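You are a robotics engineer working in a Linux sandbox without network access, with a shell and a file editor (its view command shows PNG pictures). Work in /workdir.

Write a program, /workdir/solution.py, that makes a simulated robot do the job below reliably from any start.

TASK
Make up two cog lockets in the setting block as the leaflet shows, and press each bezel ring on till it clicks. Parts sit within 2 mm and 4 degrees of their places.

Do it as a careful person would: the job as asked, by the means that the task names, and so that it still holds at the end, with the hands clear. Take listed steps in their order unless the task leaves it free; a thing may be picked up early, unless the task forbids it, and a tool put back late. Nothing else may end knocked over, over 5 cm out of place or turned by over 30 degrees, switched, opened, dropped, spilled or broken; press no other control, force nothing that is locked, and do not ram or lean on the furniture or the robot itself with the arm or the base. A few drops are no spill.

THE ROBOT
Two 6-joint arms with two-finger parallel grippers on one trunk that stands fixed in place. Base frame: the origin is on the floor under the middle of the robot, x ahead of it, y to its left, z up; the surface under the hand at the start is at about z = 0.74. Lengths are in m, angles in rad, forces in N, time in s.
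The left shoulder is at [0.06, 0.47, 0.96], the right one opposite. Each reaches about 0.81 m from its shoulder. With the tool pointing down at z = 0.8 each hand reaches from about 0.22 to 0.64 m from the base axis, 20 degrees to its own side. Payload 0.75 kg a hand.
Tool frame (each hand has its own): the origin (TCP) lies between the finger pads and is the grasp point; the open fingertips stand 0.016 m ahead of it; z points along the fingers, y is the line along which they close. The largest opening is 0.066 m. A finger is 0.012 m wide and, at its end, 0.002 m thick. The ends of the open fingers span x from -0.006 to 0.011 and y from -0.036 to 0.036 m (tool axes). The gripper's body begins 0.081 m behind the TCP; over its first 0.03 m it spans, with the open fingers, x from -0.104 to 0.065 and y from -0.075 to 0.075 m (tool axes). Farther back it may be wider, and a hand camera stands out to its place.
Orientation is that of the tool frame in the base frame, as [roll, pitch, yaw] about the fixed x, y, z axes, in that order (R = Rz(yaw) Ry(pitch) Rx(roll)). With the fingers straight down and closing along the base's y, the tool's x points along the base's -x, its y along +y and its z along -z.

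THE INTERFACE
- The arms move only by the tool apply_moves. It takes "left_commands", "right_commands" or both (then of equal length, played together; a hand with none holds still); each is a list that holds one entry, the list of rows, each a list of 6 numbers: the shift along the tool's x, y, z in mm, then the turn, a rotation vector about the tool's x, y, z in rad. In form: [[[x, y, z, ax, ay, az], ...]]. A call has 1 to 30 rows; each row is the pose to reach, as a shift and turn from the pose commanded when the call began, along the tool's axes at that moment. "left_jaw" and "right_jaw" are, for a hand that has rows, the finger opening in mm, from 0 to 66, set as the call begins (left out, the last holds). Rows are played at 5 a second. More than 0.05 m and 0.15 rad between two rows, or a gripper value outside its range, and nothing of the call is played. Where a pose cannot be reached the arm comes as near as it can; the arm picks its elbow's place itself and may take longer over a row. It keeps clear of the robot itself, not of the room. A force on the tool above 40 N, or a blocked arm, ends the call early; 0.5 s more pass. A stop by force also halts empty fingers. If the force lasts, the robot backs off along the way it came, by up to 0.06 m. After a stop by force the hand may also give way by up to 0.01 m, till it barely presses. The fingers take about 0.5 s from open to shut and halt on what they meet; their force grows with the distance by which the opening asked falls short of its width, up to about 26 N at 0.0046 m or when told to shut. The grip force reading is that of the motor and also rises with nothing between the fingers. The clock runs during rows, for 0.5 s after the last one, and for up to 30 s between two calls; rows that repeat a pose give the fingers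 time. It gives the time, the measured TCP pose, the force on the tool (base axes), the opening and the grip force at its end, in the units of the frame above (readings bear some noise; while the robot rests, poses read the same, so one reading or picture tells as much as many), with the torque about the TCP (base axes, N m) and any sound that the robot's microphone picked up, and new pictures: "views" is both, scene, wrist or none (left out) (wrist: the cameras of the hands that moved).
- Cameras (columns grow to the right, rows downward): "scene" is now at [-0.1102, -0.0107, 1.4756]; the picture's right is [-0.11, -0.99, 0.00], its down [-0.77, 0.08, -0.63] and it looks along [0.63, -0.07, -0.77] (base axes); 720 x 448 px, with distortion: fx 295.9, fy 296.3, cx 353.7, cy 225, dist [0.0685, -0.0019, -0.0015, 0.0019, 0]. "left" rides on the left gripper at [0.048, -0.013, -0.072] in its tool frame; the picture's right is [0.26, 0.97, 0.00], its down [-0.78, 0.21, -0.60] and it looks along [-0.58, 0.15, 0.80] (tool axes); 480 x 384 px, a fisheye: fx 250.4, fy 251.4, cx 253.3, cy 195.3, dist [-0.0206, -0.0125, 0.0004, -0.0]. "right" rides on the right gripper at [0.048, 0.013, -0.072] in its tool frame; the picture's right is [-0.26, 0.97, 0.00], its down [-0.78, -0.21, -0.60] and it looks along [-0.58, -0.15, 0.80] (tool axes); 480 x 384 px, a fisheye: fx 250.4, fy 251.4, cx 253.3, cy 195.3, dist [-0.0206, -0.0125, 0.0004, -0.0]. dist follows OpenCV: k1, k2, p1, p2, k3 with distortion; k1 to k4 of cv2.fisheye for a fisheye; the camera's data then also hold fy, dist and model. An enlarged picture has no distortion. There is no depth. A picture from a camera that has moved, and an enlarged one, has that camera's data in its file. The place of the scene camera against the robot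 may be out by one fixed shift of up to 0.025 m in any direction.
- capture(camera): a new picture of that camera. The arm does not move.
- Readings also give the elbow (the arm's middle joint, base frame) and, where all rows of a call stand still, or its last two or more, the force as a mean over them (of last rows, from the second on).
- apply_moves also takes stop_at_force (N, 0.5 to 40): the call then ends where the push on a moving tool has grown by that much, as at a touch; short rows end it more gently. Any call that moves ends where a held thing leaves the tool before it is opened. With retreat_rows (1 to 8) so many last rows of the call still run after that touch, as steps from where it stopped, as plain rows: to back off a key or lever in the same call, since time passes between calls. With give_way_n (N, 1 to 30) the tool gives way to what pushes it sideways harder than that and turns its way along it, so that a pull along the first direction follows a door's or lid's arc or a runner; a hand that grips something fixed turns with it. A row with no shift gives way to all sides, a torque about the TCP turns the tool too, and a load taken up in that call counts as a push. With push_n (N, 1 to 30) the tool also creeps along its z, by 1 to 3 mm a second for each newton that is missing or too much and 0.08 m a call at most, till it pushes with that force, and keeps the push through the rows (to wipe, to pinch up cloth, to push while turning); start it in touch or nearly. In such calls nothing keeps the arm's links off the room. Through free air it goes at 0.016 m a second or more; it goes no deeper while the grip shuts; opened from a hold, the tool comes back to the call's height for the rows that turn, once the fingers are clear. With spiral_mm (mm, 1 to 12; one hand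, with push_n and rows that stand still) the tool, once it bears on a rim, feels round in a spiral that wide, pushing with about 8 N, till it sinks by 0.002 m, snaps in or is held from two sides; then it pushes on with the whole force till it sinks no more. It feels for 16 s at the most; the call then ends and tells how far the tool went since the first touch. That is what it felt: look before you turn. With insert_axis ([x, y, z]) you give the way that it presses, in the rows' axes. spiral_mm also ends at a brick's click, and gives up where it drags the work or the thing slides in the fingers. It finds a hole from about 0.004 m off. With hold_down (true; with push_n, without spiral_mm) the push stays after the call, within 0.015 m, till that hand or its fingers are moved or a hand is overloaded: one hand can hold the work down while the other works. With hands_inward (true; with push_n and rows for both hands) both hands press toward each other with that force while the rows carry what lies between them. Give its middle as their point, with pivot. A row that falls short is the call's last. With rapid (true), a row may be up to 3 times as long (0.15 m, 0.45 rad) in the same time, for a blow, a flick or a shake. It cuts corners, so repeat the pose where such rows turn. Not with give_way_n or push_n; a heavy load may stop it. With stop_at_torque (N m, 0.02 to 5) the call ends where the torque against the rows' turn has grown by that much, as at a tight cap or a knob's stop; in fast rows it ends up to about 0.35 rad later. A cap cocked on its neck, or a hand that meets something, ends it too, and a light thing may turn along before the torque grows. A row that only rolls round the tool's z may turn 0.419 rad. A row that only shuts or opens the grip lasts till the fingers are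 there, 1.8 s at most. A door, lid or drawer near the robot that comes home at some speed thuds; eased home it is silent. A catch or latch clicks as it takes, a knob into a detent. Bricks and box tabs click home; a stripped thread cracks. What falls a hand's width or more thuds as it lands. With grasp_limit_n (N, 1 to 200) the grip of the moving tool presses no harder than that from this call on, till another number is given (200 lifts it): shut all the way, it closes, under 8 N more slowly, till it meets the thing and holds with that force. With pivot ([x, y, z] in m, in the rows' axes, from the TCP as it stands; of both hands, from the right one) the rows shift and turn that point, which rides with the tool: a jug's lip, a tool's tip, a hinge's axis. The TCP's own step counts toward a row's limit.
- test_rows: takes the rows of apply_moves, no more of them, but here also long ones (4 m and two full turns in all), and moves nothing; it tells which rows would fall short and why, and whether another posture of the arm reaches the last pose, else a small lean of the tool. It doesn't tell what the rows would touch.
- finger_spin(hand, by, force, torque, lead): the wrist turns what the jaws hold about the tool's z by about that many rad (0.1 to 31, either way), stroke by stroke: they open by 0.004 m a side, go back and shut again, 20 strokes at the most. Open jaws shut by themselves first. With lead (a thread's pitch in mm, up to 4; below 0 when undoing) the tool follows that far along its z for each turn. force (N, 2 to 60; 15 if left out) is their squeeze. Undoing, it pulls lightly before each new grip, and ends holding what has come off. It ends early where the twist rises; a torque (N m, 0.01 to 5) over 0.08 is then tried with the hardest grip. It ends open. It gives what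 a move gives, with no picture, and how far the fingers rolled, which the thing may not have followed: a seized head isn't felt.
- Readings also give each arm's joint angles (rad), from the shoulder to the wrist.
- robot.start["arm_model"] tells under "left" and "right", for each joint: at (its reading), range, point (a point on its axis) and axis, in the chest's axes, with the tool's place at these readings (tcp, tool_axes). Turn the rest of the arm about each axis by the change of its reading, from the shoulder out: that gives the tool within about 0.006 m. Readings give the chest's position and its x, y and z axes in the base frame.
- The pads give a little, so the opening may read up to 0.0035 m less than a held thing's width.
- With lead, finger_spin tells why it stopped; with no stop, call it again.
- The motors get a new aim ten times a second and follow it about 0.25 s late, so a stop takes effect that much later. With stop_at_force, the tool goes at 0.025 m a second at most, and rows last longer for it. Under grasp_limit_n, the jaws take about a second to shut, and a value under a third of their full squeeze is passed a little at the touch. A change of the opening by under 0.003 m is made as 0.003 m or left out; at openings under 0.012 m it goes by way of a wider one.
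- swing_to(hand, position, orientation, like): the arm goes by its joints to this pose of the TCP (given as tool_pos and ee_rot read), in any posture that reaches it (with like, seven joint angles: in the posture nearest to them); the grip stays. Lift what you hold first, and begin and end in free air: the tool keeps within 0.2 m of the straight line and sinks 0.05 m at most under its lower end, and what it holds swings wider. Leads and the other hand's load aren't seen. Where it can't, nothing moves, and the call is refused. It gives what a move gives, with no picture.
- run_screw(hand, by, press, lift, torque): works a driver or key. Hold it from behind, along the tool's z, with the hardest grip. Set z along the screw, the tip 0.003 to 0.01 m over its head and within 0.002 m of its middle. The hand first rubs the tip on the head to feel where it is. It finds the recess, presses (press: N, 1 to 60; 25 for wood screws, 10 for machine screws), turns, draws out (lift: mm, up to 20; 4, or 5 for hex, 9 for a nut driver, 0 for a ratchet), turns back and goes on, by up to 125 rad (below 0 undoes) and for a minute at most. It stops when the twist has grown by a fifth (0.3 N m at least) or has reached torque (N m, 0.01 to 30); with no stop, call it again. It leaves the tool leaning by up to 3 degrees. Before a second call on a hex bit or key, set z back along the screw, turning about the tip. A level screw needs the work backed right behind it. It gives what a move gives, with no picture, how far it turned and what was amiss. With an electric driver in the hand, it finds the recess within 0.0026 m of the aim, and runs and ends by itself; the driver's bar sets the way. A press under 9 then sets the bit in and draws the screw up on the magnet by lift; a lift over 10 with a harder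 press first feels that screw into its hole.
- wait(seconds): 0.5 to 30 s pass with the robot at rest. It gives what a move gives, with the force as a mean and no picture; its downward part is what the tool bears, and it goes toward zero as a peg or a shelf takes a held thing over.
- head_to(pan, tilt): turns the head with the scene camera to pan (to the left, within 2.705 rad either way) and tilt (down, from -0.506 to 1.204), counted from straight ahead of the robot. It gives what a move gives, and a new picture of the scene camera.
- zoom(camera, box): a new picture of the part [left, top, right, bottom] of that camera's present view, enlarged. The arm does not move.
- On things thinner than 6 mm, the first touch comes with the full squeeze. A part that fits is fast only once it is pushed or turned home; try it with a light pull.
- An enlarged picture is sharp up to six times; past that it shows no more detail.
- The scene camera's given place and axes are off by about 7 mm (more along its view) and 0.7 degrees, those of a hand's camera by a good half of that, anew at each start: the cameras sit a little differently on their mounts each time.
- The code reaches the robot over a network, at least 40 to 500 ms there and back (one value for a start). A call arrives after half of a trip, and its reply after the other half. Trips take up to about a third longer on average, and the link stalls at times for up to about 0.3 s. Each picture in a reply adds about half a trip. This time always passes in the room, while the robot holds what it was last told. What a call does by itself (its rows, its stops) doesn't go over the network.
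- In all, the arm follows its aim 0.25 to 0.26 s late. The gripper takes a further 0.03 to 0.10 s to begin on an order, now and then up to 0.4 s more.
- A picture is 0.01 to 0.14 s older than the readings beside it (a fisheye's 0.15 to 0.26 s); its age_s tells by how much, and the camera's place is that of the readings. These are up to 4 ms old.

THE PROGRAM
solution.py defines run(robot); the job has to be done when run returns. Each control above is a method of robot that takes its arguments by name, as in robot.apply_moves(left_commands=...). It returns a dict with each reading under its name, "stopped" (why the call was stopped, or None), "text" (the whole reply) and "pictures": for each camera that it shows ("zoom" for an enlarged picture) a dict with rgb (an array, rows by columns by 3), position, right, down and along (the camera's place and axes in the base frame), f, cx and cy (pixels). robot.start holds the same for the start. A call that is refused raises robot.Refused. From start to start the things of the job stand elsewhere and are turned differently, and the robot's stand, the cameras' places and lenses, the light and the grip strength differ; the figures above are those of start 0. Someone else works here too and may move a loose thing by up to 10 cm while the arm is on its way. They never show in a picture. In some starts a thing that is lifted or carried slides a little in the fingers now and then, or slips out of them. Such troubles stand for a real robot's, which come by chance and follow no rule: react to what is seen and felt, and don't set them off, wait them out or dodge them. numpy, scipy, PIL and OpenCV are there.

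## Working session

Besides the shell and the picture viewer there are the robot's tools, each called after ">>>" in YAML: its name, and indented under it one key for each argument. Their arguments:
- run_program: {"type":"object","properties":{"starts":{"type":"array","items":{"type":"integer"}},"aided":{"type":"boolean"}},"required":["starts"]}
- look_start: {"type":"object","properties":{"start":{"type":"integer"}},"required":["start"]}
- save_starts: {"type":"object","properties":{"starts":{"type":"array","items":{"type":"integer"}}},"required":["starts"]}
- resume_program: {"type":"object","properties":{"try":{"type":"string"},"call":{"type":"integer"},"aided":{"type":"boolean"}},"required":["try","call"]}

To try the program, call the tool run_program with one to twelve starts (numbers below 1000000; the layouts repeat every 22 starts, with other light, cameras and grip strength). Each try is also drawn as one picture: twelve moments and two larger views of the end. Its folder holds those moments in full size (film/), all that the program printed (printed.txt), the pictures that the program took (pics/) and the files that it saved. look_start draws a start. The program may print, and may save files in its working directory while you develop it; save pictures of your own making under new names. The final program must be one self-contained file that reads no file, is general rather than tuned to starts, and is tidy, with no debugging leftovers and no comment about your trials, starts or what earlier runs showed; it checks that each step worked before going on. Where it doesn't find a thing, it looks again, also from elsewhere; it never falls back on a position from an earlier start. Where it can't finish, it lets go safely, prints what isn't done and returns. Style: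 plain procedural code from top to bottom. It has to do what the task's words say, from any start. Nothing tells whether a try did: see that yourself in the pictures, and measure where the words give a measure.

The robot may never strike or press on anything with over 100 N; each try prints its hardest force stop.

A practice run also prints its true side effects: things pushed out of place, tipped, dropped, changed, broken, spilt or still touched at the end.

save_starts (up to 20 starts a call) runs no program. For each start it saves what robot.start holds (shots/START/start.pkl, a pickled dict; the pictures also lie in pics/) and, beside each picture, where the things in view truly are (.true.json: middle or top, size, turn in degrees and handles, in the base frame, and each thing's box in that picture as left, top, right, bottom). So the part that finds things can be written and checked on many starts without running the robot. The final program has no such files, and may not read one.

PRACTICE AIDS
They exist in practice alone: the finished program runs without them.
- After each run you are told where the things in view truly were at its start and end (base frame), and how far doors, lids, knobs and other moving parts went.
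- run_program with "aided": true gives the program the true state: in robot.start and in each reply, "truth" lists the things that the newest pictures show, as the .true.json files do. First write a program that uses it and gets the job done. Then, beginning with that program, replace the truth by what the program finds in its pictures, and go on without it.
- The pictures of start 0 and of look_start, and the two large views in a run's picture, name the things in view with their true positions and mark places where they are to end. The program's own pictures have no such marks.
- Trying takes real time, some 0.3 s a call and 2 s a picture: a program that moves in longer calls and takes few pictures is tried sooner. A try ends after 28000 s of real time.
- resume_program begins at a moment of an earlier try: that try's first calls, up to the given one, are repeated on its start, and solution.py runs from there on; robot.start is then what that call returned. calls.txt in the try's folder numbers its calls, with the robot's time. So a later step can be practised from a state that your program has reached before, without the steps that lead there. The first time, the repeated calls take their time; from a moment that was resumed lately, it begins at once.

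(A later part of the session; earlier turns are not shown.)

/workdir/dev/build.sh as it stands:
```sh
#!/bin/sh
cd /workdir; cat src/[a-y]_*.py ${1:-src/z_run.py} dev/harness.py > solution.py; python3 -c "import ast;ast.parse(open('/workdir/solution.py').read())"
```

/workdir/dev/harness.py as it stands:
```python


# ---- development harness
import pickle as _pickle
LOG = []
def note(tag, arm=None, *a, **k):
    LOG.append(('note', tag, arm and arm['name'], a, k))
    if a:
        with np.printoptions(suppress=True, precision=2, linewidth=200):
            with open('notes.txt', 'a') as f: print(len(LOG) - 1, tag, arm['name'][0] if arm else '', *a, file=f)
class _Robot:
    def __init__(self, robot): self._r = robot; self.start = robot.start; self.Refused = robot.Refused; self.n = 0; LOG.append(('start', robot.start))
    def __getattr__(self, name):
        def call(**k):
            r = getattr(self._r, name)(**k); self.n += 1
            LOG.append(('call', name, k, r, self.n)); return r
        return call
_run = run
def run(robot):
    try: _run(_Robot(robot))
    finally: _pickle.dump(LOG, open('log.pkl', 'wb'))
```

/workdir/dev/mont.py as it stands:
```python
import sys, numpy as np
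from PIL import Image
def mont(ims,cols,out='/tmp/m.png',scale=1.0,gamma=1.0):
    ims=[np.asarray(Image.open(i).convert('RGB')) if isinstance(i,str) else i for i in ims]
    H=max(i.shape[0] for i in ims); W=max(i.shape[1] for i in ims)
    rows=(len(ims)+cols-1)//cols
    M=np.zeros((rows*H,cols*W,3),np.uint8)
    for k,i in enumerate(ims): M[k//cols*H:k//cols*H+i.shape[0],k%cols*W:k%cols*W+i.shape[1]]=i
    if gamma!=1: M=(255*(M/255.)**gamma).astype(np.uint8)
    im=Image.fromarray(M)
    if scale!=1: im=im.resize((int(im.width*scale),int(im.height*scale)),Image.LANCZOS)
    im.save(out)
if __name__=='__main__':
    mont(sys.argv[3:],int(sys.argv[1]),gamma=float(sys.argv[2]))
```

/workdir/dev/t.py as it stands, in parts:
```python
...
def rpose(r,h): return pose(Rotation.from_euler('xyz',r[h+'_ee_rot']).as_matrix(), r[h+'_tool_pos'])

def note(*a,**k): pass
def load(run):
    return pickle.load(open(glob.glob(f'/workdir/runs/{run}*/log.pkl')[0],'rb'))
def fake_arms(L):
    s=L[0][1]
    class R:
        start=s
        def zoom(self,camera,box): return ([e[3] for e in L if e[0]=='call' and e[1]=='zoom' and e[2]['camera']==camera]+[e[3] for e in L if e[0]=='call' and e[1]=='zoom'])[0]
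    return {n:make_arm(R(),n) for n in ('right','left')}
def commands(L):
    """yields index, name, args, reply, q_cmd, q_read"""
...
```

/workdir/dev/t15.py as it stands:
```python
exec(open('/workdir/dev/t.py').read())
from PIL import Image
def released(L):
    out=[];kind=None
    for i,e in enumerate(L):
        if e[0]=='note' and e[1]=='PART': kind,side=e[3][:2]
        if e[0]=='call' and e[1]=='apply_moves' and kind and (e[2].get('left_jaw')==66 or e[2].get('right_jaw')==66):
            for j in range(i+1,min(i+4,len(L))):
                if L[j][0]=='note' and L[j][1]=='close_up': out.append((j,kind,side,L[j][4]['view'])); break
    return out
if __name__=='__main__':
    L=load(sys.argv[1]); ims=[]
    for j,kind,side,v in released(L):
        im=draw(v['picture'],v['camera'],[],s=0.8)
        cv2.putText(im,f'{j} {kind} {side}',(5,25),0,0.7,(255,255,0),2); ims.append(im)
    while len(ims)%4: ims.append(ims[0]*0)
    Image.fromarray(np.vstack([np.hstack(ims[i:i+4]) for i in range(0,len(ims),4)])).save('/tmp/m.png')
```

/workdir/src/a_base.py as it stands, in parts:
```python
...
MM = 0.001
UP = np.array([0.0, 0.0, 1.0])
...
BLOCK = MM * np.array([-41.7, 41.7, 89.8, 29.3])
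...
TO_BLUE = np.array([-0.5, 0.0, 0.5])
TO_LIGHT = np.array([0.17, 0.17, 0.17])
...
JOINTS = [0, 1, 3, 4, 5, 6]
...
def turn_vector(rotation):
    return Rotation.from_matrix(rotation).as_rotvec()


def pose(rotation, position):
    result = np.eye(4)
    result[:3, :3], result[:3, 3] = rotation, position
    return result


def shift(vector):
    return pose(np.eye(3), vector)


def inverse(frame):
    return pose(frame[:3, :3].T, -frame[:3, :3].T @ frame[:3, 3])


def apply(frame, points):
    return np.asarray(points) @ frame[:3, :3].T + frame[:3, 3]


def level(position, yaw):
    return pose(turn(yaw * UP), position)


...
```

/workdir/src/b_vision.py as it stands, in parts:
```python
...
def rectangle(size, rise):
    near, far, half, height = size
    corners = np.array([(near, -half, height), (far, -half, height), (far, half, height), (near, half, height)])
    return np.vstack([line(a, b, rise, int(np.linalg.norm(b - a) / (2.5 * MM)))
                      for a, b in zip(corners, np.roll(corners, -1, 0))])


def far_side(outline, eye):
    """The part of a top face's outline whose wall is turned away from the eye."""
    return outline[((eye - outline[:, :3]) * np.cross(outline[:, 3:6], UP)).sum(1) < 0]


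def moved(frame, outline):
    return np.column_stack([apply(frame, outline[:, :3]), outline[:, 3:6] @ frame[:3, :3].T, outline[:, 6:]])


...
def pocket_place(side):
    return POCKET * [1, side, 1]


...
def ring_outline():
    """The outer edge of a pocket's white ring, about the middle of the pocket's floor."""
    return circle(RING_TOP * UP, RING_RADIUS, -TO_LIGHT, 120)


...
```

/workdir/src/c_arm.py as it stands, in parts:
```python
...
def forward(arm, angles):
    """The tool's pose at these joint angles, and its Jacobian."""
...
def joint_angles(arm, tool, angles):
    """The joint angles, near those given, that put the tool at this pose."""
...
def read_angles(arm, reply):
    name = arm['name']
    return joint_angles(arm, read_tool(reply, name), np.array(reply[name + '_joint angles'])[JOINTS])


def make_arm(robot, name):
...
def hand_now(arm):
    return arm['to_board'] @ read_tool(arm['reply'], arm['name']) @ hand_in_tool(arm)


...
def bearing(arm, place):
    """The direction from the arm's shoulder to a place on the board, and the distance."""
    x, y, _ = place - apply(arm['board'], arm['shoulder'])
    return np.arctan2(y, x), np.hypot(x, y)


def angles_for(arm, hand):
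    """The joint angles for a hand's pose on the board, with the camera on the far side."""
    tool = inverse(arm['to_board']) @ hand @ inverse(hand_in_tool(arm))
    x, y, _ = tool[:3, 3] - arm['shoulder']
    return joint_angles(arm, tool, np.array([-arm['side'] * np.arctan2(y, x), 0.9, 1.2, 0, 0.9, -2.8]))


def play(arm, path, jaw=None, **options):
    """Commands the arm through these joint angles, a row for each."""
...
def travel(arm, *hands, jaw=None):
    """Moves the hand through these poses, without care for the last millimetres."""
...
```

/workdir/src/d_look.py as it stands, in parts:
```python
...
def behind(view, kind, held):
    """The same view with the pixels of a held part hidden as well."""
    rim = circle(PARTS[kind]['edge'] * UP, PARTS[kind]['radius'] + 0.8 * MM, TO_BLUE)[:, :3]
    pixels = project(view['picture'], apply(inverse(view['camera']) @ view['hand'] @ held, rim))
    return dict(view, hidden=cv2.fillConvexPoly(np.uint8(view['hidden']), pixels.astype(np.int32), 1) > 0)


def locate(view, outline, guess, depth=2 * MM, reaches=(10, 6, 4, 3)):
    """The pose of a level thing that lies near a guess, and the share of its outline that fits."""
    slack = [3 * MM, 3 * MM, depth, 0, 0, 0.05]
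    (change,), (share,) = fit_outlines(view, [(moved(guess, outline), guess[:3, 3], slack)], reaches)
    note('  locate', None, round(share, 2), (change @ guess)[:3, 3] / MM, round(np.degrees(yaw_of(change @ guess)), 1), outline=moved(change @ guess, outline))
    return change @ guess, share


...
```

```bash
cd /workdir && cat > dev/t21.py <<'E'
exec(open('/workdir/dev/t.py').read())
np.set_printoptions(precision=1)
L=load(sys.argv[1]); a,b=int(sys.argv[2]),int(sys.argv[3]); prev=None
for i,n,k,r,qc,q,arm in commands(L):
    if a<=i<=b:
        raw=np.array(r[n+'_joint angles'])[JOINTS]
        if prev is None: q0=raw
        T=forward(arm,qc)[0]; R=rpose(r,n); F=forward(arm,raw)[0]
        print(i,len(k[n+'_commands'][0]),'raw',(raw-q0)*1000,'lag',(raw-qc)*1000,'read-cmd',(R-T)[:3,3]*1000,turn_vector(R[:3,:3]@T[:3,:3].T)*1000,'read-fk',(R-F)[:3,3]*1000,turn_vector(R[:3,:3]@F[:3,:3].T)*1000,np.array(r[n+'_contact_force'])); prev=q
E
python3 dev/t21.py 018_start7 890 950 | head -24
```

```text
890 11 raw [0. 0. 0. 0. 0. 0.] lag [ -0.6  -6.9  -5.5  14.2  10.7 -12.1] read-cmd [0.3 0.6 4. ] [ 1.7  1.  -2.1] read-fk [-0.2  0.1 -0.2] [-0.3 -1.1  1.2] [-0.1 -1.9  3.2]
896 10 raw [ 0.  7.  0. -8. -9. 12.] lag [ 0.1 -7.  -7.1 12.9  9.3 -7.4] read-cmd [0.9 1.  4.3] [ 3.6 -0.2 -5.4] read-fk [-0.1 -0.5 -0.6] [-2.1  0.1  0. ] [-0.6 -1.5  2.7]
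898 11 raw [  0.   5.   2.  -8. -11.   7.] lag [  0.1  -9.1  -5.6  12.6   7.4 -10.8] read-cmd [0.8 1.7 5.3] [ 4.5 -2.7 -1.8] read-fk [-0.1  0.1 -0.3] [-1.4 -0.9 -0.2] [-0.9  0.1  2.6]
900 11 raw [  0.   4.   4. -10. -12.   7.] lag [  0.1 -11.2  -3.4  11.4   5.3 -12. ] read-cmd [0.7 1.8 6.2] [ 6.  -3.4  1.2] read-fk [-0.1  0.1  0.1] [-0.4 -0.2  0.1] [-0.4 -0.9  3. ]
902 11 raw [  0.  11.   4. -12. -16.   7.] lag [  0.1  -6.   -2.6  10.1   0.  -13.7] read-cmd [0.6 1.9 3.8] [ 5.4 -2.3  4. ] read-fk [0.1 0.1 0.4] [ 0.3 -0.9 -1.8] [-1.4 -0.9  3.4]
904 11 raw [ 0.  9.  4. -5. -6. -2.] lag [  0.1  -7.1  -1.9  16.3   7.4 -23.2] read-cmd [-0.4  0.6  3.7] [-1.6  4.1  5.4] read-fk [0.2 0.  0.4] [-0.1  0.1 -1.8] [-2.1 -2.9  3.1]
906 11 raw [  0.   9.   0. -14.  -7.  10.] lag [  0.1  -6.8  -5.6   9.5   8.4 -15.6] read-cmd [1.  1.2 4.7] [ 0.5 -2.5  2.3] read-fk [0.  0.2 0.2] [ 0.8 -1.1 -2.1] [-0.9 -0.9  2.8]
908 11 raw [ 0. 11.  0. -3. -9.  7.] lag [  0.1  -4.7  -6.4  19.    7.  -17.7] read-cmd [0.3 1.6 3.4] [4.1 3.6 1.5] read-fk [ 0.2 -0.1  0.1] [-0.1 -0.2  0.8] [-0.8 -1.8  2.7]
910 11 raw [ 0. 11. -2.  0. -6.  0.] lag [  0.1  -3.5  -9.2  23.9  10.1 -25.3] read-cmd [-0.   1.5  3.3] [1.8 6.7 2.4] read-fk [-0.2 -0.4  0.2] [-0.2  0.6 -0.6] [-1.  -2.6  2.8]
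912 11 raw [  0.   7.   2. -14. -12.  12.] lag [  0.1  -6.8  -6.4  13.4   5.7 -16.6] read-cmd [1.1 1.6 4.6] [ 4.4 -2.1  3.7] read-fk [ 0.1 -0.3 -0. ] [ 0.3 -1.1 -0.1] [-0.8 -1.8  3.3]
914 11 raw [  0.   5.   2. -10.  -6.  10.] lag [  0.1  -9.3  -5.8  14.1  10.  -16. ] read-cmd [0.7 0.8 5.4] [2.2 1.5 1.9] read-fk [-0.1 -0.5 -0.2] [-0.4  2.   0.8] [-1.  -1.1  3.3]
916 11 raw [  0.  14.   0. -12.  -9.  14.] lag [  0.1  -1.5  -7.6  11.3   8.8 -11.5] read-cmd [0.4 0.5 1.7] [-2.4  1.9 -0.6] read-fk [-0.2 -0.5 -0.5] [-2.4 -0.2  0.1] [-3.  -3.9  2.9]
918 11 raw [ 0.  7. -2. -8. -9. 12.] lag [  0.1  -6.1  -9.8  13.4   8.8 -11.1] read-cmd [1.7 2.  5.1] [ 6.1 -1.9 -0.5] read-fk [ 0.1 -0.2 -0.1] [ 0.2 -0.3  1.8] [1.1 1.1 3.3]
920 11 raw [ 0.  7.  2. -8. -9. 12.] lag [ 0.1 -6.6 -7.  13.   8.4 -9.6] read-cmd [1.2 1.5 4.5] [ 4.4 -1.6 -1.2] read-fk [ 0.2 -0.1 -0.2] [-0.7 -1.3  2. ] [-0.3 -0.3  3.3]
926 11 raw [  0.   9.   2. -10. -12.  10.] lag [ 1.  -4.9 -7.1 10.3  5.5 -9.5] read-cmd [0.9 2.  3.8] [ 5.1 -1.2  0.2] read-fk [-0.1 -0.2 -0.2] [ 0.1  0.5 -0.3] [-0.6 -0.9  3.8]
928 11 raw [  0.   5.   2.  -8. -11.  10.] lag [  1.   -8.6  -6.9  13.2   5.  -10. ] read-cmd [1.1 2.3 5.6] [ 8.2 -1.9 -0.4] read-fk [-0.  -0.4 -0.2] [-1.1  1.   0.3] [-0.1 -0.2  3.1]
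930 11 raw [ 0.  9.  4. -8. -9.  7.] lag [  1.   -5.9  -4.8  14.6   6.5 -13.6] read-cmd [0.3 1.4 3.9] [3.5 0.5 1.3] read-fk [ 0.3 -0.3  0.3] [-0.3 -1.3  0.3] [-2.2 -1.4  3.2]
932 11 raw [ 0.  7.  4. -8. -7.  5.] lag [  1.   -7.9  -3.9  14.8   8.4 -16.5] read-cmd [0.5 1.5 4.8] [ 4.5 -0.6  2.8] read-fk [0.7 0.2 0.5] [ 2.8 -2.4  0.2] [-1.7 -2.5  3.4]
938 11 raw [  0.   9.   4. -10.  -7.   8.] lag [  1.2  -6.5  -1.9  11.6   7.1 -12.8] read-cmd [-0.1  1.3  3.7] [2.4 1.2 0.8] read-fk [0.5 0.4 0.6] [ 2.  -1.  -1.3] [-0.8 -1.3  2.6]
940 11 raw [ 0.  9.  0. -7. -7.  3.] lag [  1.2  -6.3  -5.3  15.7   7.2 -18.7] read-cmd [-0.1  1.6  3.9] [2.  2.3 2.9] read-fk [-0.  -0.2  0. ] [-0.1  0.5 -1.8] [-1.7 -2.   3.3]
942 11 raw [ 0.  7.  0. -7. -6.  3.] lag [  1.2  -8.1  -5.7  18.    8.8 -21.6] read-cmd [-0.   1.5  4.5] [1.7 1.5 3.7] read-fk [-0.  -0.5 -0.3] [-0.6 -0.4 -1.4] [-0.9 -0.6  2.4]
948 1 raw [  0.   9.   0. -14.  -9.   8.] lag [  1.2  -6.1  -5.7  11.    5.8 -16.6] read-cmd [0.8 1.8 4.4] [ 2.7 -1.5  4.2] read-fk [ 0.2 -0.2  0.2] [ 0.9 -0.2 -2.2] [-0.9 -0.2  3.3]
949 2 raw [  0.  -5.   0.  14.  28. -21.] lag [ 1.3 17.4  4.6 -1.   7.   4.4] read-cmd [ -3.8  -4.1 -10.7] [-19.   18.1  -6. ] read-fk [ 0.2 -0.4 -0.1] [ 0.4 -0.2 -1.2] [-0.2 -0.3 -4.9]
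```

```bash
cd /workdir && for f in x2 x3 x4 x5 x6; do echo "== $f"; tail -22 dev/$f.py | cut -c1-190; done
```

```text
== x2
    for name, at in (('right', (0, -0.09, 0.11)), ('left', (0, 0.05, 0.11))):
        arm = make_arm(robot, name)
        arm['board'] = arm['to_board'] = shift([-0.482, 0.1, -0.74])
        place = np.array([-0.1, 0.25 * arm['side'], 0.2])
        P = hand_at(place, bearing(arm, place)[0] + 0.25 * arm['side'])
        travel(arm, P)
        arm['lean'] = 0.5
        H = hand_at(np.array(at), bearing(arm, np.array(at))[0] + 0.25 * arm['side'])
        travel(arm, H)
        for k in range(7):
            G = shift(np.r_[rng.normal(0, 1.3, 2), -1.0 * k] * MM) @ H; t = arm['reply']['time_s']
            n = inch(arm, G); t = arm['reply']['time_s'] - t
            play(arm, [arm['command']])
            note('inch', arm, n, round(t, 1), (hand_now(arm)[:3, 3] - G[:3, 3]) / MM)
        if name == 'right':
            q = read_angles(arm, arm['reply']) + arm['lag']; play(arm, ramp(arm, arm['command'], q, 0.5 * MM))
            for step in (0.2, 0.6, 1.2, 2.5):
                out = []
                for k in range(8):
                    play(arm, [q + (k % 2 - 0.5) * step / 500 * np.array([0, 1, 0, 0, 0, 0])]); out.append(hand_now(arm)[:3, 3] / MM)
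                note('noise', arm, step, np.std(np.diff(out, axis=0), axis=0))
        travel(arm, shift(0.05 * UP) @ P)
== x3
        H = hand_at(np.array(at), bearing(arm, np.array(at))[0] + 0.25 * arm['side'])
        for mode in (0, 1, 0, 1):
            travel(arm, shift(0.03 * UP) @ H)
            q0 = read_angles(arm, arm['reply'])
            low, high = angles_for(arm, H), arm['command']
            play(arm, [low + s * (high - low) for s in (0.75, 0.52, 0.33, 0.18, 0.08, 0.02, 0, 0)])
            q = read_angles(arm, arm['reply'])
            note('descent', arm, mode, (low - high) * 1000, (hand_now(arm)[:3, 3] - H[:3, 3]) / MM)
            if mode:
                back = np.r_[q[0] - low[0], -np.sign(q - q0)[1:3] * [0.006, 0.003], 0, 0, 0]
                for s in (0.25, 0.5, 0.75, 1):
                    play(arm, [low + s * back]); q1 = read_angles(arm, arm['reply']); note('   back', arm, (q1 - q) * 1000); q = q1
            base = hand_now(arm)
            for k in range(3):
                G = shift(np.r_[rng.normal(0, 1.3, 2), 0] * MM) @ base; t = arm['reply']['time_s']
                n = nudge(arm, G); t = arm['reply']['time_s'] - t
                note('nudge', arm, n, round(t, 1), (hand_now(arm)[:3, 3] - G[:3, 3]) / MM)
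            for jaw in (0.03, 0.06):
                b = hand_now(arm); q = read_angles(arm, arm['reply'])
                set_jaw(arm, jaw, 5, grasp_limit_n=6)
                note('jaw', arm, (hand_now(arm)[:3, 3] - b[:3, 3]) / MM, (read_angles(arm, arm['reply']) - q) * 1000)
        travel(arm, shift(0.05 * UP) @ P)
== x4
def run(robot):
    for name, at in (('right', (0, -0.09, 0.11)), ('left', (0, 0.05, 0.11))):
        arm = make_arm(robot, name)
        arm['board'] = arm['to_board'] = shift([-0.482, 0.1, -0.74])
        place = np.array([-0.1, 0.25 * arm['side'], 0.2])
        P = hand_at(place, bearing(arm, place)[0] + 0.25 * arm['side'])
        travel(arm, P)
        arm['lean'] = 0.5
        H = hand_at(np.array(at), bearing(arm, np.array(at))[0] + 0.25 * arm['side'])
        travel(arm, shift(0.03 * UP) @ H)
        low = angles_for(arm, H); up = angles_for(arm, shift(MM * UP) @ H) - low
        for tag, zs, back in (('slow', (18, 18, 13, 9, 6, 4, 2, 1, 0), 0), ('slowback', (18, 18, 13, 9, 6, 4, 2, 1, 0, 0), 4), ('fast', (18, 18, 9, 0, 0), 0), ('fastback', (18, 18, 9, 0, 0),
            out, jaws = [], []
            for k in range(9):
                play(arm, [low + z * up for z in zs] + ([low + back * up * [0, 1, 1, 0, 0, 0]] if back else []))
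                out.append((hand_now(arm)[:3, 3] - H[:3, 3]) / MM)
                if k >= 5:
                    play(arm, [arm['command']] * 5, 0.04 + 0.005 * (k % 2))
                    jaws.append((hand_now(arm)[:3, 3] - H[:3, 3]) / MM - out[-1])
            note(tag, arm, np.mean(out[1:], 0), 'sd', np.std(out[1:], 0), 'jaw mean', np.mean(jaws, 0), 'rms', np.sqrt(np.mean(np.square(jaws), 0)))
        travel(arm, shift(0.05 * UP) @ P)
== x5
        arm['board'] = arm['to_board'] = inverse(board)
        find_fingers(arm); arm['lean'] = 0.3
        place = np.array([-0.03, arm['side'] * 0.24, 0.16])
        travel(arm, hand_at(place, bearing(arm, place)[0] + arm['side'] * 0.25))
        look(arm, set(), spread=0.06)
        place = np.array([-0.125, arm['side'] * 0.06, 0.0])
        hand = hand_at(place, bearing(arm, place)[0] + arm['side'] * 0.2)
        travel(arm, shift(0.12 * UP) @ hand, shift(0.04 * UP) @ hand)
        settle(arm, shift(0.02 * UP) @ hand, 2 * MM, 2 * MM)
        descend(arm, hand, 6 * MM)
        K = np.array([100, 140, 120, 25, 25, 10.0])
        q0 = arm['command'].copy()
        for F in [(0,0,3),(0,0,6),(0,0,10),(0,0,14),(0,0,18),(4,0,18),(-4,0,18),(0,4,18),(0,-4,18),(0,0,18),(0,0,22),(0,0,26),(0,0,14),(0,0,6),(0,0,0)]:
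            J = hand_jacobian(arm, read_angles(arm, arm['reply']))
            q = q0 - J[:3].T @ F / K
            ok = play(arm, ramp(arm, arm['command'], q, 4 * MM) + [q] * 4)
            r = arm['reply']
            note('F', arm, F, r[arm['name'] + '_mean force'], r[arm['name'] + '_moment'], hand_now(arm)[:3, 3] / MM, (q - read_angles(arm, r)) * 1000)
            if not ok: break
        travel(arm, shift(0.1 * UP) @ hand)
        place = np.array([-0.03, arm['side'] * 0.24, 0.16])
        travel(arm, hand_at(place, bearing(arm, place)[0] + arm['side'] * 0.25))
== x6
        settle(arm, shift(0.014 * UP) @ hand_for(stand, want, heading), 2.5 * MM, 3 * MM)
        look(arm, set())
        part, share = locate(close_up(arm), outline, part, slack=(3 * MM, 3 * MM, 0.5 * MM))
        home = part[:3, 3].copy()
        for k in range(8):
            set_jaw(arm, 50 * MM)
            settle(arm, hand_for(part[:3, 3], want, heading), 0.8 * MM, 0.6 * MM)
            view = close_up(arm); part, share = locate(view, outline, part, slack=(3 * MM, 3 * MM, 1 * MM))
            before = (inverse(view['hand']) @ part)[:3, 3]
            set_jaw(arm, 0, 6, ease=4 * MM, grasp_limit_n=6)
            view = close_up(arm); part, share = locate(view, outline, part, slack=(3 * MM, 3 * MM, 1 * MM))
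            held = inverse(view['hand']) @ part
            note('gripped', arm, before / MM, held[:3, 3] / MM, opening(arm) / MM)
            settle(arm, hand_for(home + 4 * MM * UP, held[:3, 3], heading), 1.0 * MM, 1.5 * MM)
            v1 = close_up(arm); p1, share = locate(v1, outline, v1['hand'] @ held, slack=(3 * MM, 3 * MM, 1 * MM))
            step = (3.1, 12)[k % 2]
            set_jaw(arm, opening(arm) + step * MM, 1)
            robot.wait(seconds=0.5)
            v2 = close_up(arm); part, share = locate(v2, outline, shift(home), slack=(3 * MM, 3 * MM, 1 * MM))
            R = v1['hand'][:3, :3].T
            note('release', arm, step, 'hand', R @ (v2['hand'] - v1['hand'])[:3, 3] / MM, 'part', R @ (part - p1)[:3, 3] / MM, opening(arm) / MM)
        travel(arm, shift(0.1 * UP) @ hand_now(arm))
```

```bash
cd /workdir && cat > dev/x7.py <<'E'
def swing(arm, q):
    T = forward(arm, q)[0]
    arm['reply'] = arm['robot'].swing_to(hand=arm['name'], position=T[:3, 3].tolist(), orientation=Rotation.from_matrix(T[:3, :3]).as_euler('xyz').tolist())
    arm['command'] = q

def run(robot):
    for name, at in (('right', (0, -0.045, 0.11)), ('left', (0, 0.045, 0.11))):
        arm = make_arm(robot, name)
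        arm['board'] = arm['to_board'] = shift([-0.482, 0.1, -0.74])
        place = np.array([-0.1, 0.25 * arm['side'], 0.2])
        P = level(place, bearing(arm, place)[0] + 0.25 * arm['side'])
        travel(arm, P)
        arm['lean'] = 0.5
        H = level(np.array(at), bearing(arm, np.array(at))[0] + 0.25 * arm['side'])
        travel(arm, shift(0.03 * UP) @ H)
        low = angles_for(arm, H); up = angles_for(arm, shift(MM * UP) @ H) - low
        for tag in ('now', 'long', 'force', 'one', 'swing'):
            out = []; t = arm['reply']['time_s']
            try:
              for k in range(11):
                if tag == 'now': play(arm, [low + z * up for z in (18, 18, 10, 5, 3, 2, 1.5, 1, .5, 0)])
                if tag == 'long': play(arm, [low + z * up for z in (18, 18, 10, 5, 2) + (0,) * 19])
                if tag == 'force':
                    play(arm, [low + 18 * up] * 2); play(arm, [low], stop_at_force=30)
                if tag == 'one':
                    play(arm, [low + 18 * up] * 2); play(arm, [low])
                if tag == 'swing':
                    swing(arm, low + 18 * up); swing(arm, low)
                out.append((hand_now(arm)[:3, 3] - H[:3, 3]) / MM)
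            except robot.Refused as e: print(e); continue
            print(name, tag, np.mean(out[1:], 0).round(2), 'sd', np.std(out[1:], 0).round(2), round((arm['reply']['time_s'] - t) / 11, 1))
        print(arm['reply']['text'][:200])
        travel(arm, shift(0.05 * UP) @ P)
E
sh dev/build.sh dev/x7.py
```

```text
(no output)
```

>>> run_program:
  starts: [0]

```text
start 0: the program ran to its end; ended at 349 s after 184 calls; force stops 0; side effects: none; picture: runs/019_start0/film.png
truly, at the start (base frame, m): locket case middle [0.471, 0.045, 0.765], turned -90.0 degrees; finished brass disc middle [0.467, 0.125, 0.761], turned -90.0 degrees; copper cog middle [0.579, -0.035, 0.762], turned -90.0 degrees; domed lens middle [0.562, 0.045, 0.765], turned -90.0 degrees; locket case middle [0.471, -0.245, 0.765], turned -90.0 degrees; finished brass disc middle [0.467, -0.325, 0.761], turned -90.0 degrees; copper cog middle [0.579, -0.165, 0.762], turned -90.0 degrees; domed lens middle [0.562, -0.245, 0.765], turned -90.0 degrees; bezel ring middle [0.562, 0.128, 0.764], turned -90.0 degrees; bezel ring middle [0.562, -0.328, 0.764], turned -90.0 degrees; setting block middle [0.482, -0.1, 0.762], turned -90.0 degrees; blue job board middle [0.517, -0.1, 0.752], turned -90.0 degrees; locket leaflet middle [0.768, -0.165, 0.873], turned -95.0 degrees
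truly, at the end (base frame, m): locket case middle [0.471, 0.045, 0.765], turned -90.0 degrees; finished brass disc middle [0.467, 0.125, 0.761], turned -90.0 degrees; copper cog middle [0.579, -0.035, 0.762], turned -90.0 degrees; domed lens middle [0.562, 0.045, 0.765], turned -90.0 degrees; locket case middle [0.471, -0.245, 0.765], turned -90.0 degrees; finished brass disc middle [0.467, -0.325, 0.761], turned -90.0 degrees; copper cog middle [0.579, -0.165, 0.762], turned -90.0 degrees; domed lens middle [0.562, -0.245, 0.765], turned -90.0 degrees; bezel ring middle [0.562, 0.128, 0.764], turned -90.0 degrees; bezel ring middle [0.562, -0.328, 0.764], turned -90.0 degrees; setting block middle [0.482, -0.1, 0.762], turned -90.0 degrees; blue job board middle [0.517, -0.1, 0.752], turned -90.0 degrees; pendant box middle [0.372, -0.71, 0.749], turned -86.0 degrees; wax tin middle [0.462, -0.71, 0.748], turned -90.0 degrees
right now [1.94 1.55 4.86] sd [0.32 0.29 0.8 ] 2.7
right long [1.52 1.27 4.39] sd [0.38 0.42 0.78] 5.5
right force [1.58 1.45 5.66] sd [0.61 0.58 0.77] 2.5
right one [2.28 2.35 6.14] sd [0.38 0.36 0.73] 1.9
right swing [-2.4  -0.62 -4.18] sd [0.14 0.25 0.26] 1.9
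time_s: 170.6
left_tool_pos: [0.3326, 0.1184, 1.0138]
left_ee_rot: [3.126, -0.013, 3.136]
left_contact_force: [-0.4, -0.4, 0.3]
left_moment: [0.01, 0.0, 0.02]
left_grip_width: 0.0661
left_gripper_forc
left now [ 1.99 -0.62  3.26] sd [0.44 0.54 1.26] 2.7
left long [ 0.77 -0.95  0.31] sd [0.33 0.42 1.15] 5.5
left force [ 0.84 -2.03  3.17] sd [0.52 0.74 2.47] 2.5
left one [ 0.6  -1.82  2.81] sd [0.49 0.56 2.02] 2.0
left swing [-2.41  1.88 -9.64] sd [0.24 0.4  1.26] 1.8
time_s: 345.1
left_tool_pos: [0.4741, -0.0492, 0.8548]
left_ee_rot: [-3.138, -0.482, -0.649]
left_contact_force: [1.7, -2.1, 3.1]
left_moment: [0.09, 0.1, -0.05]
left_grip_width: 0.0661
left_gripper_f
```

```bash
cd /workdir && python3 - <<'E'
exec(open('/workdir/dev/t.py').read())
np.set_printoptions(precision=1)
L=load('019'); A=fake_arms(L); k=0
for i,e in enumerate(L):
    if e[0]=='call' and e[1]=='swing_to':
        n=e[2]['hand']; r=e[3]; T=pose(Rotation.from_euler('xyz',e[2]['orientation']).as_matrix(),e[2]['position']); R=rpose(r,n)
        raw=np.array(r[n+'_joint angles'])[JOINTS]; qc=joint_angles(A[n],T,raw)
        if k%22<12: print(n[0],(R-T)[:3,3]*1000,turn_vector(R[:3,:3]@T[:3,:3].T)*1000,(raw-qc)*1000,r[n+'_joint angles'][2],r['time_s'],r[n+'_contact_force'])
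        k+=1
print(r['text'][-300:])
E
```

```text
r [ -3.6  -2.2 -17. ] [-18.5  26.5  -4.9] [ 1.4 28.8  6.1 -0.4 -0.8  6.8] 0.0 151.2 [4.4, 3.9, -4.0]
r [-2. -0. -4.] [-6.4 11.4  3.1] [ 1.4  5.4 -0.6  8.6  5.3 -8. ] 0.0 152.1 [1.7, 0.3, 3.2]
r [ -6.7  -4.6 -22.7] [-27.4  37.9  -5.7] [ 1.4 34.8 15.1 -0.4 -0.8  8.8] 0.0 153.0 [-1.0, 1.6, -5.0]
r [-2.4 -0.  -4.1] [-6.4 11.4  3.1] [ 1.4  7.4  1.4  8.6  5.3 -8. ] 0.0 153.9 [1.9, 2.5, 4.6]
r [ -6.6  -4.7 -22.1] [-27.4  37.9  -3.7] [ 1.4 32.8 17.1  1.6 -0.8  5.8] 0.0 154.9 [-0.2, 0.4, -5.6]
r [-2.1 -0.4 -4.2] [-6.4 11.4  2.1] [ 1.4  7.4  1.4  8.6  5.3 -7. ] 0.0 155.8 [0.5, 0.6, 2.8]
r [ -6.5  -4.6 -21.9] [-26.6  36.   -4.7] [ 1.4 30.8 17.1 -0.4 -2.8  6.8] 0.0 156.7 [0.9, 1.3, -5.1]
r [-2.3 -0.4 -4.4] [-6.4 11.4  1.1] [ 1.4  7.4  1.4  8.6  5.3 -7. ] 0.0 157.7 [1.8, 1.1, 4.0]
r [ -6.5  -5.  -22.5] [-27.3  37.9  -6.7] [ 1.4 32.8 17.1 -0.4 -2.8  8.8] 0.0 158.6 [0.3, -1.0, -6.2]
r [-2.  -0.3 -4.1] [-6.4 11.4  1.1] [ 1.4  5.4  1.4  8.6  5.3 -7. ] 0.0 159.5 [2.0, 2.5, 2.8]
r [ -6.6  -4.8 -22.6] [-27.4  37.9  -4.7] [ 1.4 32.8 17.1 -0.4 -0.8  6.8] 0.0 160.4 [0.5, 0.6, -6.0]
r [-2.2 -0.4 -4.1] [-6.4 11.4  1.1] [ 1.4  7.4  1.4  8.6  5.3 -7. ] 0.0 161.4 [1.0, 1.4, 3.8]
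l [ -3.2   3.5 -22.2] [25.4 20.8  1. ] [  1.   22.3  22.2  -0.2 -10.1   1.8] 0.0 325.7 [-4.1, 2.5, -1.7]
l [-2.1  1.5 -7.7] [12.2 10.9 -5.5] [ 1.   7.7  5.7  4.5  3.3 -6.8] 0.0 326.6 [0.5, -1.0, 3.5]
l [ -3.9   4.9 -24.4] [33.7 25.8  0.9] [ 1.  24.3 24.2 -0.2 -6.1  2.8] 0.0 327.5 [-5.1, 5.9, -2.9]
l [-2.   1.4 -7.9] [12.2 10.9 -5.5] [ 1.   8.7  3.7  4.5  3.3 -6.8] 0.0 328.5 [1.6, -2.1, 2.8]
l [ -3.9   5.1 -25. ] [33.7 25.8  0.9] [ 1.  24.3 24.2 -0.2 -5.1  2.8] 0.0 329.4 [-5.1, 6.1, -1.8]
l [-2.2  1.6 -9.1] [14.1 11.9 -5. ] [ 1.   8.7  7.7  4.5  1.3 -6.8] 0.0 330.3 [1.5, -1.1, 3.0]
l [ -3.5   4.6 -24.1] [31.8 24.8  2.4] [-1.  25.3 20.2 -0.2 -5.1  2.8] 0.0 331.2 [-4.9, 5.7, -1.9]
l [-1.8  1.1 -7.8] [12.8 11.7 -3.5] [ 1.   8.7  2.7  4.5  3.3 -6.8] 0.0 332.2 [2.2, -1.3, 3.7]
l [ -3.6   4.8 -24.3] [33.7 25.8  1.9] [-1.  25.3 20.2 -0.2 -5.1  2.8] 0.0 333.1 [-4.6, 6.1, -2.1]
l [-2.3  1.7 -9.4] [15.4 12.2 -4.5] [ 1.  10.7  5.7  4.5  1.3 -6.8] 0.0 334.0 [1.2, -0.8, 2.8]
l [ -4.    5.3 -26.1] [33.6 27.2  1.4] [-1.  25.3 24.2 -0.2 -5.1  2.8] 0.0 334.9 [-3.6, 4.6, -3.0]
l [-2.1  1.5 -9.2] [13.4 12.5 -3.5] [ 1.  10.7  5.7  4.5  1.3 -6.8] 0.0 335.8 [0.1, -1.1, 3.1]
1, -0.02]
right_grip_width: 0.0661
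right_gripper_force: 0.0
right_joint angles: [0.456, -0.328, 0.0, 2.194, -0.222, 0.834, -2.681]
right_elbow: [0.0237, -0.4881, 1.2629]
chest position: [0.0, 0.0001, 0.96]
chest axes: [[1.0, 0.0, 0.0], [0.0, 1.0, 0.0], [0.0, 0.0, 1.0]]
head pan, tilt: [-0.11, 0.885]
```

```bash
cd /workdir && cat > dev/x8.py <<'E'
def swing(arm, q):
    T = forward(arm, q)[0]
    arm['reply'] = arm['robot'].swing_to(hand=arm['name'], position=T[:3, 3].tolist(), orientation=Rotation.from_matrix(T[:3, :3]).as_euler('xyz').tolist(), like=np.insert(q, 2, 0).tolist())
    arm['command'] = q

def run(robot):
    np.set_printoptions(precision=1, suppress=True, linewidth=200)
    for name, at in (('right', (0, -0.045, 0.056)), ('left', (0, 0.045, 0.056))):
        arm = make_arm(robot, name)
        arm['board'] = arm['to_board'] = shift([-0.482, 0.1, -0.74])
        place = np.array([-0.1, 0.25 * arm['side'], 0.2])
        P = level(place, bearing(arm, place)[0] + 0.25 * arm['side'])
        travel(arm, P)
        arm['lean'] = 0.5
        H = level(np.array(at), bearing(arm, np.array(at))[0] + 0.25 * arm['side'])
        travel(arm, shift(0.05 * UP) @ H)
        low = angles_for(arm, shift(0.012 * UP) @ H); up = angles_for(arm, shift(0.013 * UP) @ H) - low
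        def rec(tag):
            note(tag, arm, (hand_now(arm)[:3, 3] - H[:3, 3]) / MM, (read_angles(arm, arm['reply']) - low) * 1000, (arm['command'] - low) * 1000, arm['reply']['time_s'])
        for k in range(5):
            swing(arm, low + 35 * up); rec('up'); swing(arm, low + 5 * up); rec('down')
        for k in range(10):
            swing(arm, low + (4.5 - 0.5 * k) * up); rec('creep')
        for j, step, n in ((4, 2, 8), (3, 3, 7), (5, 4, 6), (0, 2, 8), (2, 2.5, 8)):
            for s in (1,) * n + (-1,) * 2 * n + (1,) * n:
                swing(arm, arm['command'] + s * step * 1e-3 * np.eye(6)[j]); rec(f'joint{j}')
        travel(arm, shift(0.07 * UP) @ H, shift(0.05 * UP) @ P)
E
sh dev/build.sh dev/x8.py
```

```text
(no output)
```

>>> run_program:
  starts: [0]

```text
start 0: the program ran to its end; ended at 329 s after 344 calls; force stops 0; side effects: none; picture: runs/020_start0/film.png
truly, at the start (base frame, m): locket case middle [0.471, 0.045, 0.765], turned -90.0 degrees; finished brass disc middle [0.467, 0.125, 0.761], turned -90.0 degrees; copper cog middle [0.579, -0.035, 0.762], turned -90.0 degrees; domed lens middle [0.562, 0.045, 0.765], turned -90.0 degrees; locket case middle [0.471, -0.245, 0.765], turned -90.0 degrees; finished brass disc middle [0.467, -0.325, 0.761], turned -90.0 degrees; copper cog middle [0.579, -0.165, 0.762], turned -90.0 degrees; domed lens middle [0.562, -0.245, 0.765], turned -90.0 degrees; bezel ring middle [0.562, 0.128, 0.764], turned -90.0 degrees; bezel ring middle [0.562, -0.328, 0.764], turned -90.0 degrees; setting block middle [0.482, -0.1, 0.762], turned -90.0 degrees; blue job board middle [0.517, -0.1, 0.752], turned -90.0 degrees; locket leaflet middle [0.768, -0.165, 0.873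], turned -95.0 degrees
truly, at the end (base frame, m): locket case middle [0.471, 0.045, 0.765], turned -90.0 degrees; finished brass disc middle [0.467, 0.125, 0.761], turned -90.0 degrees; copper cog middle [0.579, -0.035, 0.762], turned -90.0 degrees; domed lens middle [0.562, 0.045, 0.765], turned -90.0 degrees; locket case middle [0.471, -0.245, 0.765], turned -90.0 degrees; finished brass disc middle [0.467, -0.325, 0.761], turned -90.0 degrees; copper cog middle [0.579, -0.165, 0.762], turned -90.0 degrees; domed lens middle [0.562, -0.245, 0.765], turned -90.0 degrees; bezel ring middle [0.562, 0.128, 0.764], turned -90.0 degrees; bezel ring middle [0.562, -0.328, 0.764], turned -90.0 degrees; setting block middle [0.482, -0.1, 0.762], turned -90.0 degrees; blue job board middle [0.517, -0.1, 0.752], turned -90.0 degrees; pendant box middle [0.372, -0.71, 0.749], turned -86.0 degrees; wax tin middle [0.462, -0.71, 0.748], turned -90.0 degrees
```

```bash
cd /workdir && python3 - <<'E'
exec(open('/workdir/dev/t.py').read())
np.set_printoptions(precision=1)
L=load('020')
for h in ('right','left'):
    N=[e for e in L if e[0]=='note' and e[2]==h]
    for t in ('up','down','creep'):
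        X=np.array([e[3][0] for e in N if e[1]==t]); print(h,t,'x',X[:,0],'y',X[:,1],'z',X[:,2])
        if t!='creep': print('   lag',[e[3][1]-e[3][2] for e in N if e[1]==t][-1])
    for j in (4,3,5,0,2):
        E=[e for e in N if e[1]==f'joint{j}']
        print(j,'cmd',' '.join(f'{e[3][2][j]-E[0][3][2][j]:3.0f}' for e in E))
        print(j,'q  ',' '.join(f'{e[3][1][j]-E[0][3][2][j]:3.0f}' for e in E))
        X=np.array([e[3][0] for e in E]); print('   range',np.ptp(X,axis=0),'others',np.ptp(np.array([e[3][1] for e in E]),axis=0))
E
```

```text
right up x [-2.4 -6.8 -6.9 -7.6 -7.8] y [-1.3 -6.8 -6.4 -6.6 -6.6] z [43.4 26.3 26.8 25.3 24.9]
   lag [-0.9 33.6 14.2 -7.7 -3.1 12.3]
right down x [-1.1 -0.9 -1.9 -2.2 -1.8] y [-2.  -2.4 -1.3 -1.7 -1.4] z [13.  13.6 13.  12.7 13.2]
   lag [ -1.6   4.6   3.   12.6   1.  -17. ]
right creep x [-1.9 -2.3 -2.1 -2.2 -2.2 -2.2 -2.3 -2.4 -2.3 -2.3] y [-1.5 -1.5 -1.4 -1.4 -1.5 -1.6 -1.6 -1.7 -1.7 -1.7] z [12.7 11.3 10.2 10.   9.8  8.7  8.5  8.2  7.6  7.1]
4 cmd   0   2   4   6   8  10  12  14  12  10   8   6   4   2   0  -2  -4  -6  -8 -10 -12 -14 -16 -18 -16 -14 -12 -10  -8  -6  -4  -2
4 q    -2  -0   1  -0  11  10  10  11  10  10  10  11  11   4   3   3  -1  -4  -4  -6  -5  -5 -11 -11 -11 -11 -11  -7  -3  -5  -3  -7
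   range [2.4 4.6 2.8] others [ 2.4  4.6  4.2 15.4 22.9 14.2]
3 cmd   0   3   6   9  12  15  18  15  12   9   6   3   0  -3  -6  -9 -12 -15 -18 -21 -24 -21 -18 -15 -12  -9  -6  -3
3 q    -0   5   4   4   7   7  25  25  25  12  14   5   6   6   7   3   3 -12 -12 -15 -21 -21 -20  -3 -11   2  -1  -1
   range [3.7 3.2 1.5] others [ 1.3  2.6  3.7 45.9 14.1 14.2]
5 cmd   0   4   8  12  16  20  16  12   8   4   0  -4  -8 -12 -16 -20 -24 -28 -24 -20 -16 -12  -8  -4
5 q    -0   4   4   4   9  18  19  20  16  22  -0  -0   0   1  -0   5 -20 -19 -14 -17 -17 -17 -17  -4
   range [1.4 1.9 1.1] others [ 1.9  1.2  2.5 18.9 10.6 41.8]
0 cmd   0   2   4   6   8  10  12  14  12  10   8   6   4   2   0  -2  -4  -6  -8 -10 -12 -14 -16 -18 -16 -14 -12 -10  -8  -6  -4  -2
0 q    -2  -1   2   2   3   7   9   9  10  10  10  10   7   7   6   3   0  -2  -4  -4  -8 -10 -13 -15 -15 -15 -15 -14 -13 -12  -9  -7
   range [ 7.8 10.5  0.8] others [25.3  2.3  3.7 17.5 10.1 18.7]
2 cmd   0   2   5   7  10  12  15  17  15  12  10   7   5   2   0  -2  -5  -7 -10 -12 -15 -17 -20 -22 -20 -17 -15 -12 -10  -7  -5  -2
2 q     6   8   8   8  15  21  20  20  20  21  21  22  20  17  13  11   9   4   5   0   2  -0  -3 -10 -10  -9  -9  -9  -5  -6  -4   1
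   range [9.9 9.6 9.5] others [ 3.8  2.1 32.2 22.6 20.4 20. ]
left up x [-0.2 -4.2 -4.6 -4.5 -4.8] y [ 4.4 10.6 10.5 10.3 10.5] z [38.4 12.2 11.8 12.4 12.3]
   lag [-2.5 39.1 24.2 -6.2 -6.5 12.9]
left down x [-0.1 -0.6 -0.1 -0.7 -1.3] y [4.2 4.1 3.3 3.9 4.3] z [8.4 8.4 8.5 8.4 7.3]
   lag [-2.  11.7  2.6  0.5  8.8 -0.3]
left creep x [-1.  -1.  -1.5 -1.3 -1.4 -1.4 -1.4 -1.5 -1.4 -1.4] y [3.8 3.8 4.4 4.  4.1 3.9 3.9 3.8 3.5 3.6] z [6.5 6.2 4.  4.  3.8 3.6 3.6 2.5 2.5 2.2]
4 cmd   0   2   4   6   8  10  12  14  12  10   8   6   4   2   0  -2  -4  -6  -8 -10 -12 -14 -16 -18 -16 -14 -12 -10  -8  -6  -4  -2
4 q     4   3  -3  -0   3   7   7   7   5   5   8  14  15   4   4   3   3  -9  -8 -10 -10  -6 -12 -15 -15 -16 -13 -17  -6  -6  -6  -0
   range [4.4 5.2 6.7] others [ 2.1  6.9 17.7 11.6 31.6  7.4]
3 cmd   0   3   6   9  12  15  18  15  12   9   6   3   0  -3  -6  -9 -12 -15 -18 -21 -24 -21 -18 -15 -12  -9  -6  -3
3 q     0   0   5   5   8   8  17  19  18  11   7   1   2  -5  -5  -5  -7  -9 -13 -19 -19 -19 -19 -13 -13  -9  -4  -4
   range [5.3 4.1 1.4] others [ 0.9  3.3  9.2 38.1 15.5  7.4]
5 cmd   0   4   8  12  16  20  16  12   8   4   0  -4  -8 -12 -16 -20 -24 -28 -24 -20 -16 -12  -8  -4
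5 q    -6  -0  -0   3   3   6   6   6   8   8   1   1  -1  -1 -15 -15 -15 -15 -16 -16 -16 -16 -16  -5
   range [1.3 1.9 1.7] others [ 0.7  2.6  7.8  8.4 10.2 24. ]
0 cmd   0   2   4   6   8  10  12  14  12  10   8   6   4   2   0  -2  -4  -6  -8 -10 -12 -14 -16 -18 -16 -14 -12 -10  -8  -6  -4  -2
0 q    -1  -1  -1  -1   3   5   9  11  10  10  10  10   9   7   6   3   1   0  -2  -4  -6 -10 -10 -13 -13 -13 -13 -13 -13 -12  -9  -8
   range [13.2 10.   2.8] others [24.1  3.5 11.2 12.2 16.9  9.1]
2 cmd   0   2   5   7  10  12  15  17  15  12  10   7   5   2   0  -2  -5  -7 -10 -12 -15 -17 -20 -22 -20 -17 -15 -12 -10  -7  -5  -2
2 q    11  10   9  17  17  18  28  33  33  37  29  21  14   9   9  -0   1   4   1 -11  -9 -11 -10 -12 -13 -13  -5  -6  -2  -1   1   9
   range [ 6.7  9.6 18.5] others [ 3.3  4.5 49.7  7.5 25.7  7.7]
```

```bash
cd /workdir && cat > dev/t22.py <<'E'
exec(open('/workdir/dev/t15.py').read().split("if __name__")[0])
import collections
def fit_ring(v,blk,side): 
    p,s=locate(v,ring_outline(),blk@shift(pocket_place(side)),reaches=(8,6,4,3)); return p[:3,3],s
def fit_block(v,blk,side,reaches=(14,8,6,4,3),depth=2*MM):
    eye=apply(inverse(blk),v['camera'][:3,3])
    o=np.vstack([moved(shift(pocket_place(side)),ring_outline()),far_side(rectangle(BLOCK,TO_BLUE+TO_LIGHT),eye)])
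    o=moved(shift(-pocket_place(side)),o)
    p,s=locate(v,o,blk@shift(pocket_place(side)),depth=depth,reaches=reaches); return p[:3,3],s
S=collections.defaultdict(list)
for run in sys.argv[1:]:
    L=load(run)
    for j,kind,side,v in released(L):
        i=j
        while not(L[i][0]=='note' and L[i][1] in('over','push','PART')): i-=1
        if L[i][1]!='over': continue
        while L[i][1]!='close_up': i-=1
        k=i
        while L[k][1]!='lifted': k-=1
        hp=L[k][3][0]*MM
        blk=[e[4]['block'] for e in L[:j] if e[0]=='note' and e[1]=='look'][-1]
        w=behind(L[i][4]['view'],kind,shift(hp))
        ref,_=fit_ring(v,blk,side); refb,sb=fit_block(v,blk,side)
        a,sa=fit_ring(w,blk,side); b,sb=fit_block(w,blk,side)
        S[kind].append(np.r_[(a-ref)/MM,sa,(b-ref)/MM,sb,(refb-ref)/MM])
for k,v in S.items(): print(k); print(np.array(v))
E
python3 dev/t22.py 018_start6 018_start0 018_start7 018_start2
```

```text
case
[[ 0.41  0.05  0.02  0.97  0.46  0.04  0.14  0.96  0.04 -0.01  0.13]
 [-0.14  0.04  0.28  0.95 -0.13  0.04  0.32  0.9   0.   -0.01 -0.  ]
 [-0.24  0.06  0.02  0.97 -0.17  0.06  0.16  0.98  0.07  0.    0.11]
 [-0.36 -0.02  0.25  0.95 -0.35 -0.03  0.43  0.8   0.01 -0.01  0.11]
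 [ 0.33 -0.04  0.24  0.95  0.35 -0.07  0.4   0.98  0.02 -0.01  0.13]
 [ 0.34  0.16  0.17  0.98  0.32  0.15  0.45  0.9  -0.01 -0.01  0.19]
 [-0.17  0.04 -0.22  0.97 -0.08  0.03  0.01  0.98  0.08  0.01  0.13]
 [-0.    0.48  0.12  0.96  0.02  0.45  0.3   0.76  0.01 -0.01  0.12]]
disc
[[ 0.42 -0.51  0.04  0.95  0.39 -0.5   0.1   0.85 -0.01  0.    0.09]
 [-0.12 -0.02  0.09  0.93 -0.12 -0.03  0.13  0.9  -0.01 -0.01  0.03]
 [ 0.12  0.11 -0.04  0.95  0.22  0.11  0.19  0.97  0.06 -0.    0.17]
 [-0.14  0.07 -0.16  0.96 -0.08  0.1   0.01  0.97  0.05  0.03  0.18]
 [ 0.22 -0.23  0.48  0.95  0.26 -0.3   0.66  0.97  0.03 -0.01  0.17]
 [-0.11 -0.37 -0.22  0.94 -0.1  -0.38 -0.19  0.91  0.01 -0.02  0.02]
 [-0.29  0.55 -0.18  0.95 -0.2   0.61  0.07  0.96  0.07  0.    0.22]]
cog
[[ 0.55 -0.51  0.13  0.94  0.63 -0.52  0.25  0.91  0.03  0.01  0.04]
 [-0.16  0.06  0.42  0.96 -0.18  0.03  0.39  0.92  0.   -0.02  0.02]
 [-0.15  0.11 -0.07  0.96 -0.16  0.1  -0.12  0.98  0.02 -0.    0.04]
 [-0.44  0.08  0.18  0.95 -0.46  0.09  0.07  0.82  0.04 -0.01 -0.03]
 [ 0.01 -0.37  1.01  0.95 -0.   -0.4   1.04  0.95 -0.01 -0.01  0.07]
 [ 0.01 -0.28  0.24  0.93  0.04 -0.29  0.25  0.96  0.04 -0.02  0.14]
 [-0.15  0.2   0.05  0.96 -0.06  0.12  0.24  0.69  0.08  0.    0.18]]
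lens
[[ 0.67 -0.44 -0.18  0.95  0.72 -0.44 -0.09  0.89  0.04  0.01  0.02]
 [-0.08 -0.49  0.14  0.95 -0.09 -0.51  0.14  0.9   0.01 -0.01  0.01]
 [ 0.07  0.1   0.07  0.95  0.11  0.09  0.1   0.97  0.05  0.    0.05]
 [-0.06 -0.01 -0.08  0.95  0.    0.03  0.08  0.97  0.07  0.03  0.18]
 [ 0.6  -0.04  0.7   0.95  0.61 -0.08  0.81  0.97  0.01 -0.01  0.1 ]
 [ 0.02 -0.23  0.27  0.95  0.03 -0.25  0.31  0.91  0.   -0.01  0.01]
 [ 0.16  0.21  0.44  0.95  0.19  0.23  0.51  0.97  0.01  0.01  0.06]
 [-0.22  0.22  0.07  0.95 -0.18  0.27  0.25  0.95  0.03  0.04  0.19]]
bezel
[[ 0.53 -0.25  0.39  0.92  0.53 -0.27  0.32  0.94  0.01  0.01  0.03]
 [-0.19 -0.32  0.97  0.39 -0.33 -0.27  0.32  0.79 -0.02 -0.02 -0.01]
 [-0.38  0.34  0.41  1.   -0.33  0.37  0.48  0.99  0.02 -0.01  0.08]
 [-0.38 -1.01  1.25  0.74 -0.38 -0.55  0.09  0.83  0.1   0.03  0.27]
 [ 0.02 -0.3   0.51  0.86 -0.01 -0.32  0.46  0.96  0.01  0.    0.13]
 [ 0.12 -0.29  0.57  0.88  0.11 -0.35  0.7   0.95  0.01 -0.01  0.06]
 [ 0.7   1.2   1.58  0.94  0.72  1.23  1.61  0.96  0.01 -0.    0.11]
 [-0.09 -0.07  0.33  0.62 -0.1  -0.13  0.51  0.77  0.03  0.    0.15]]
```

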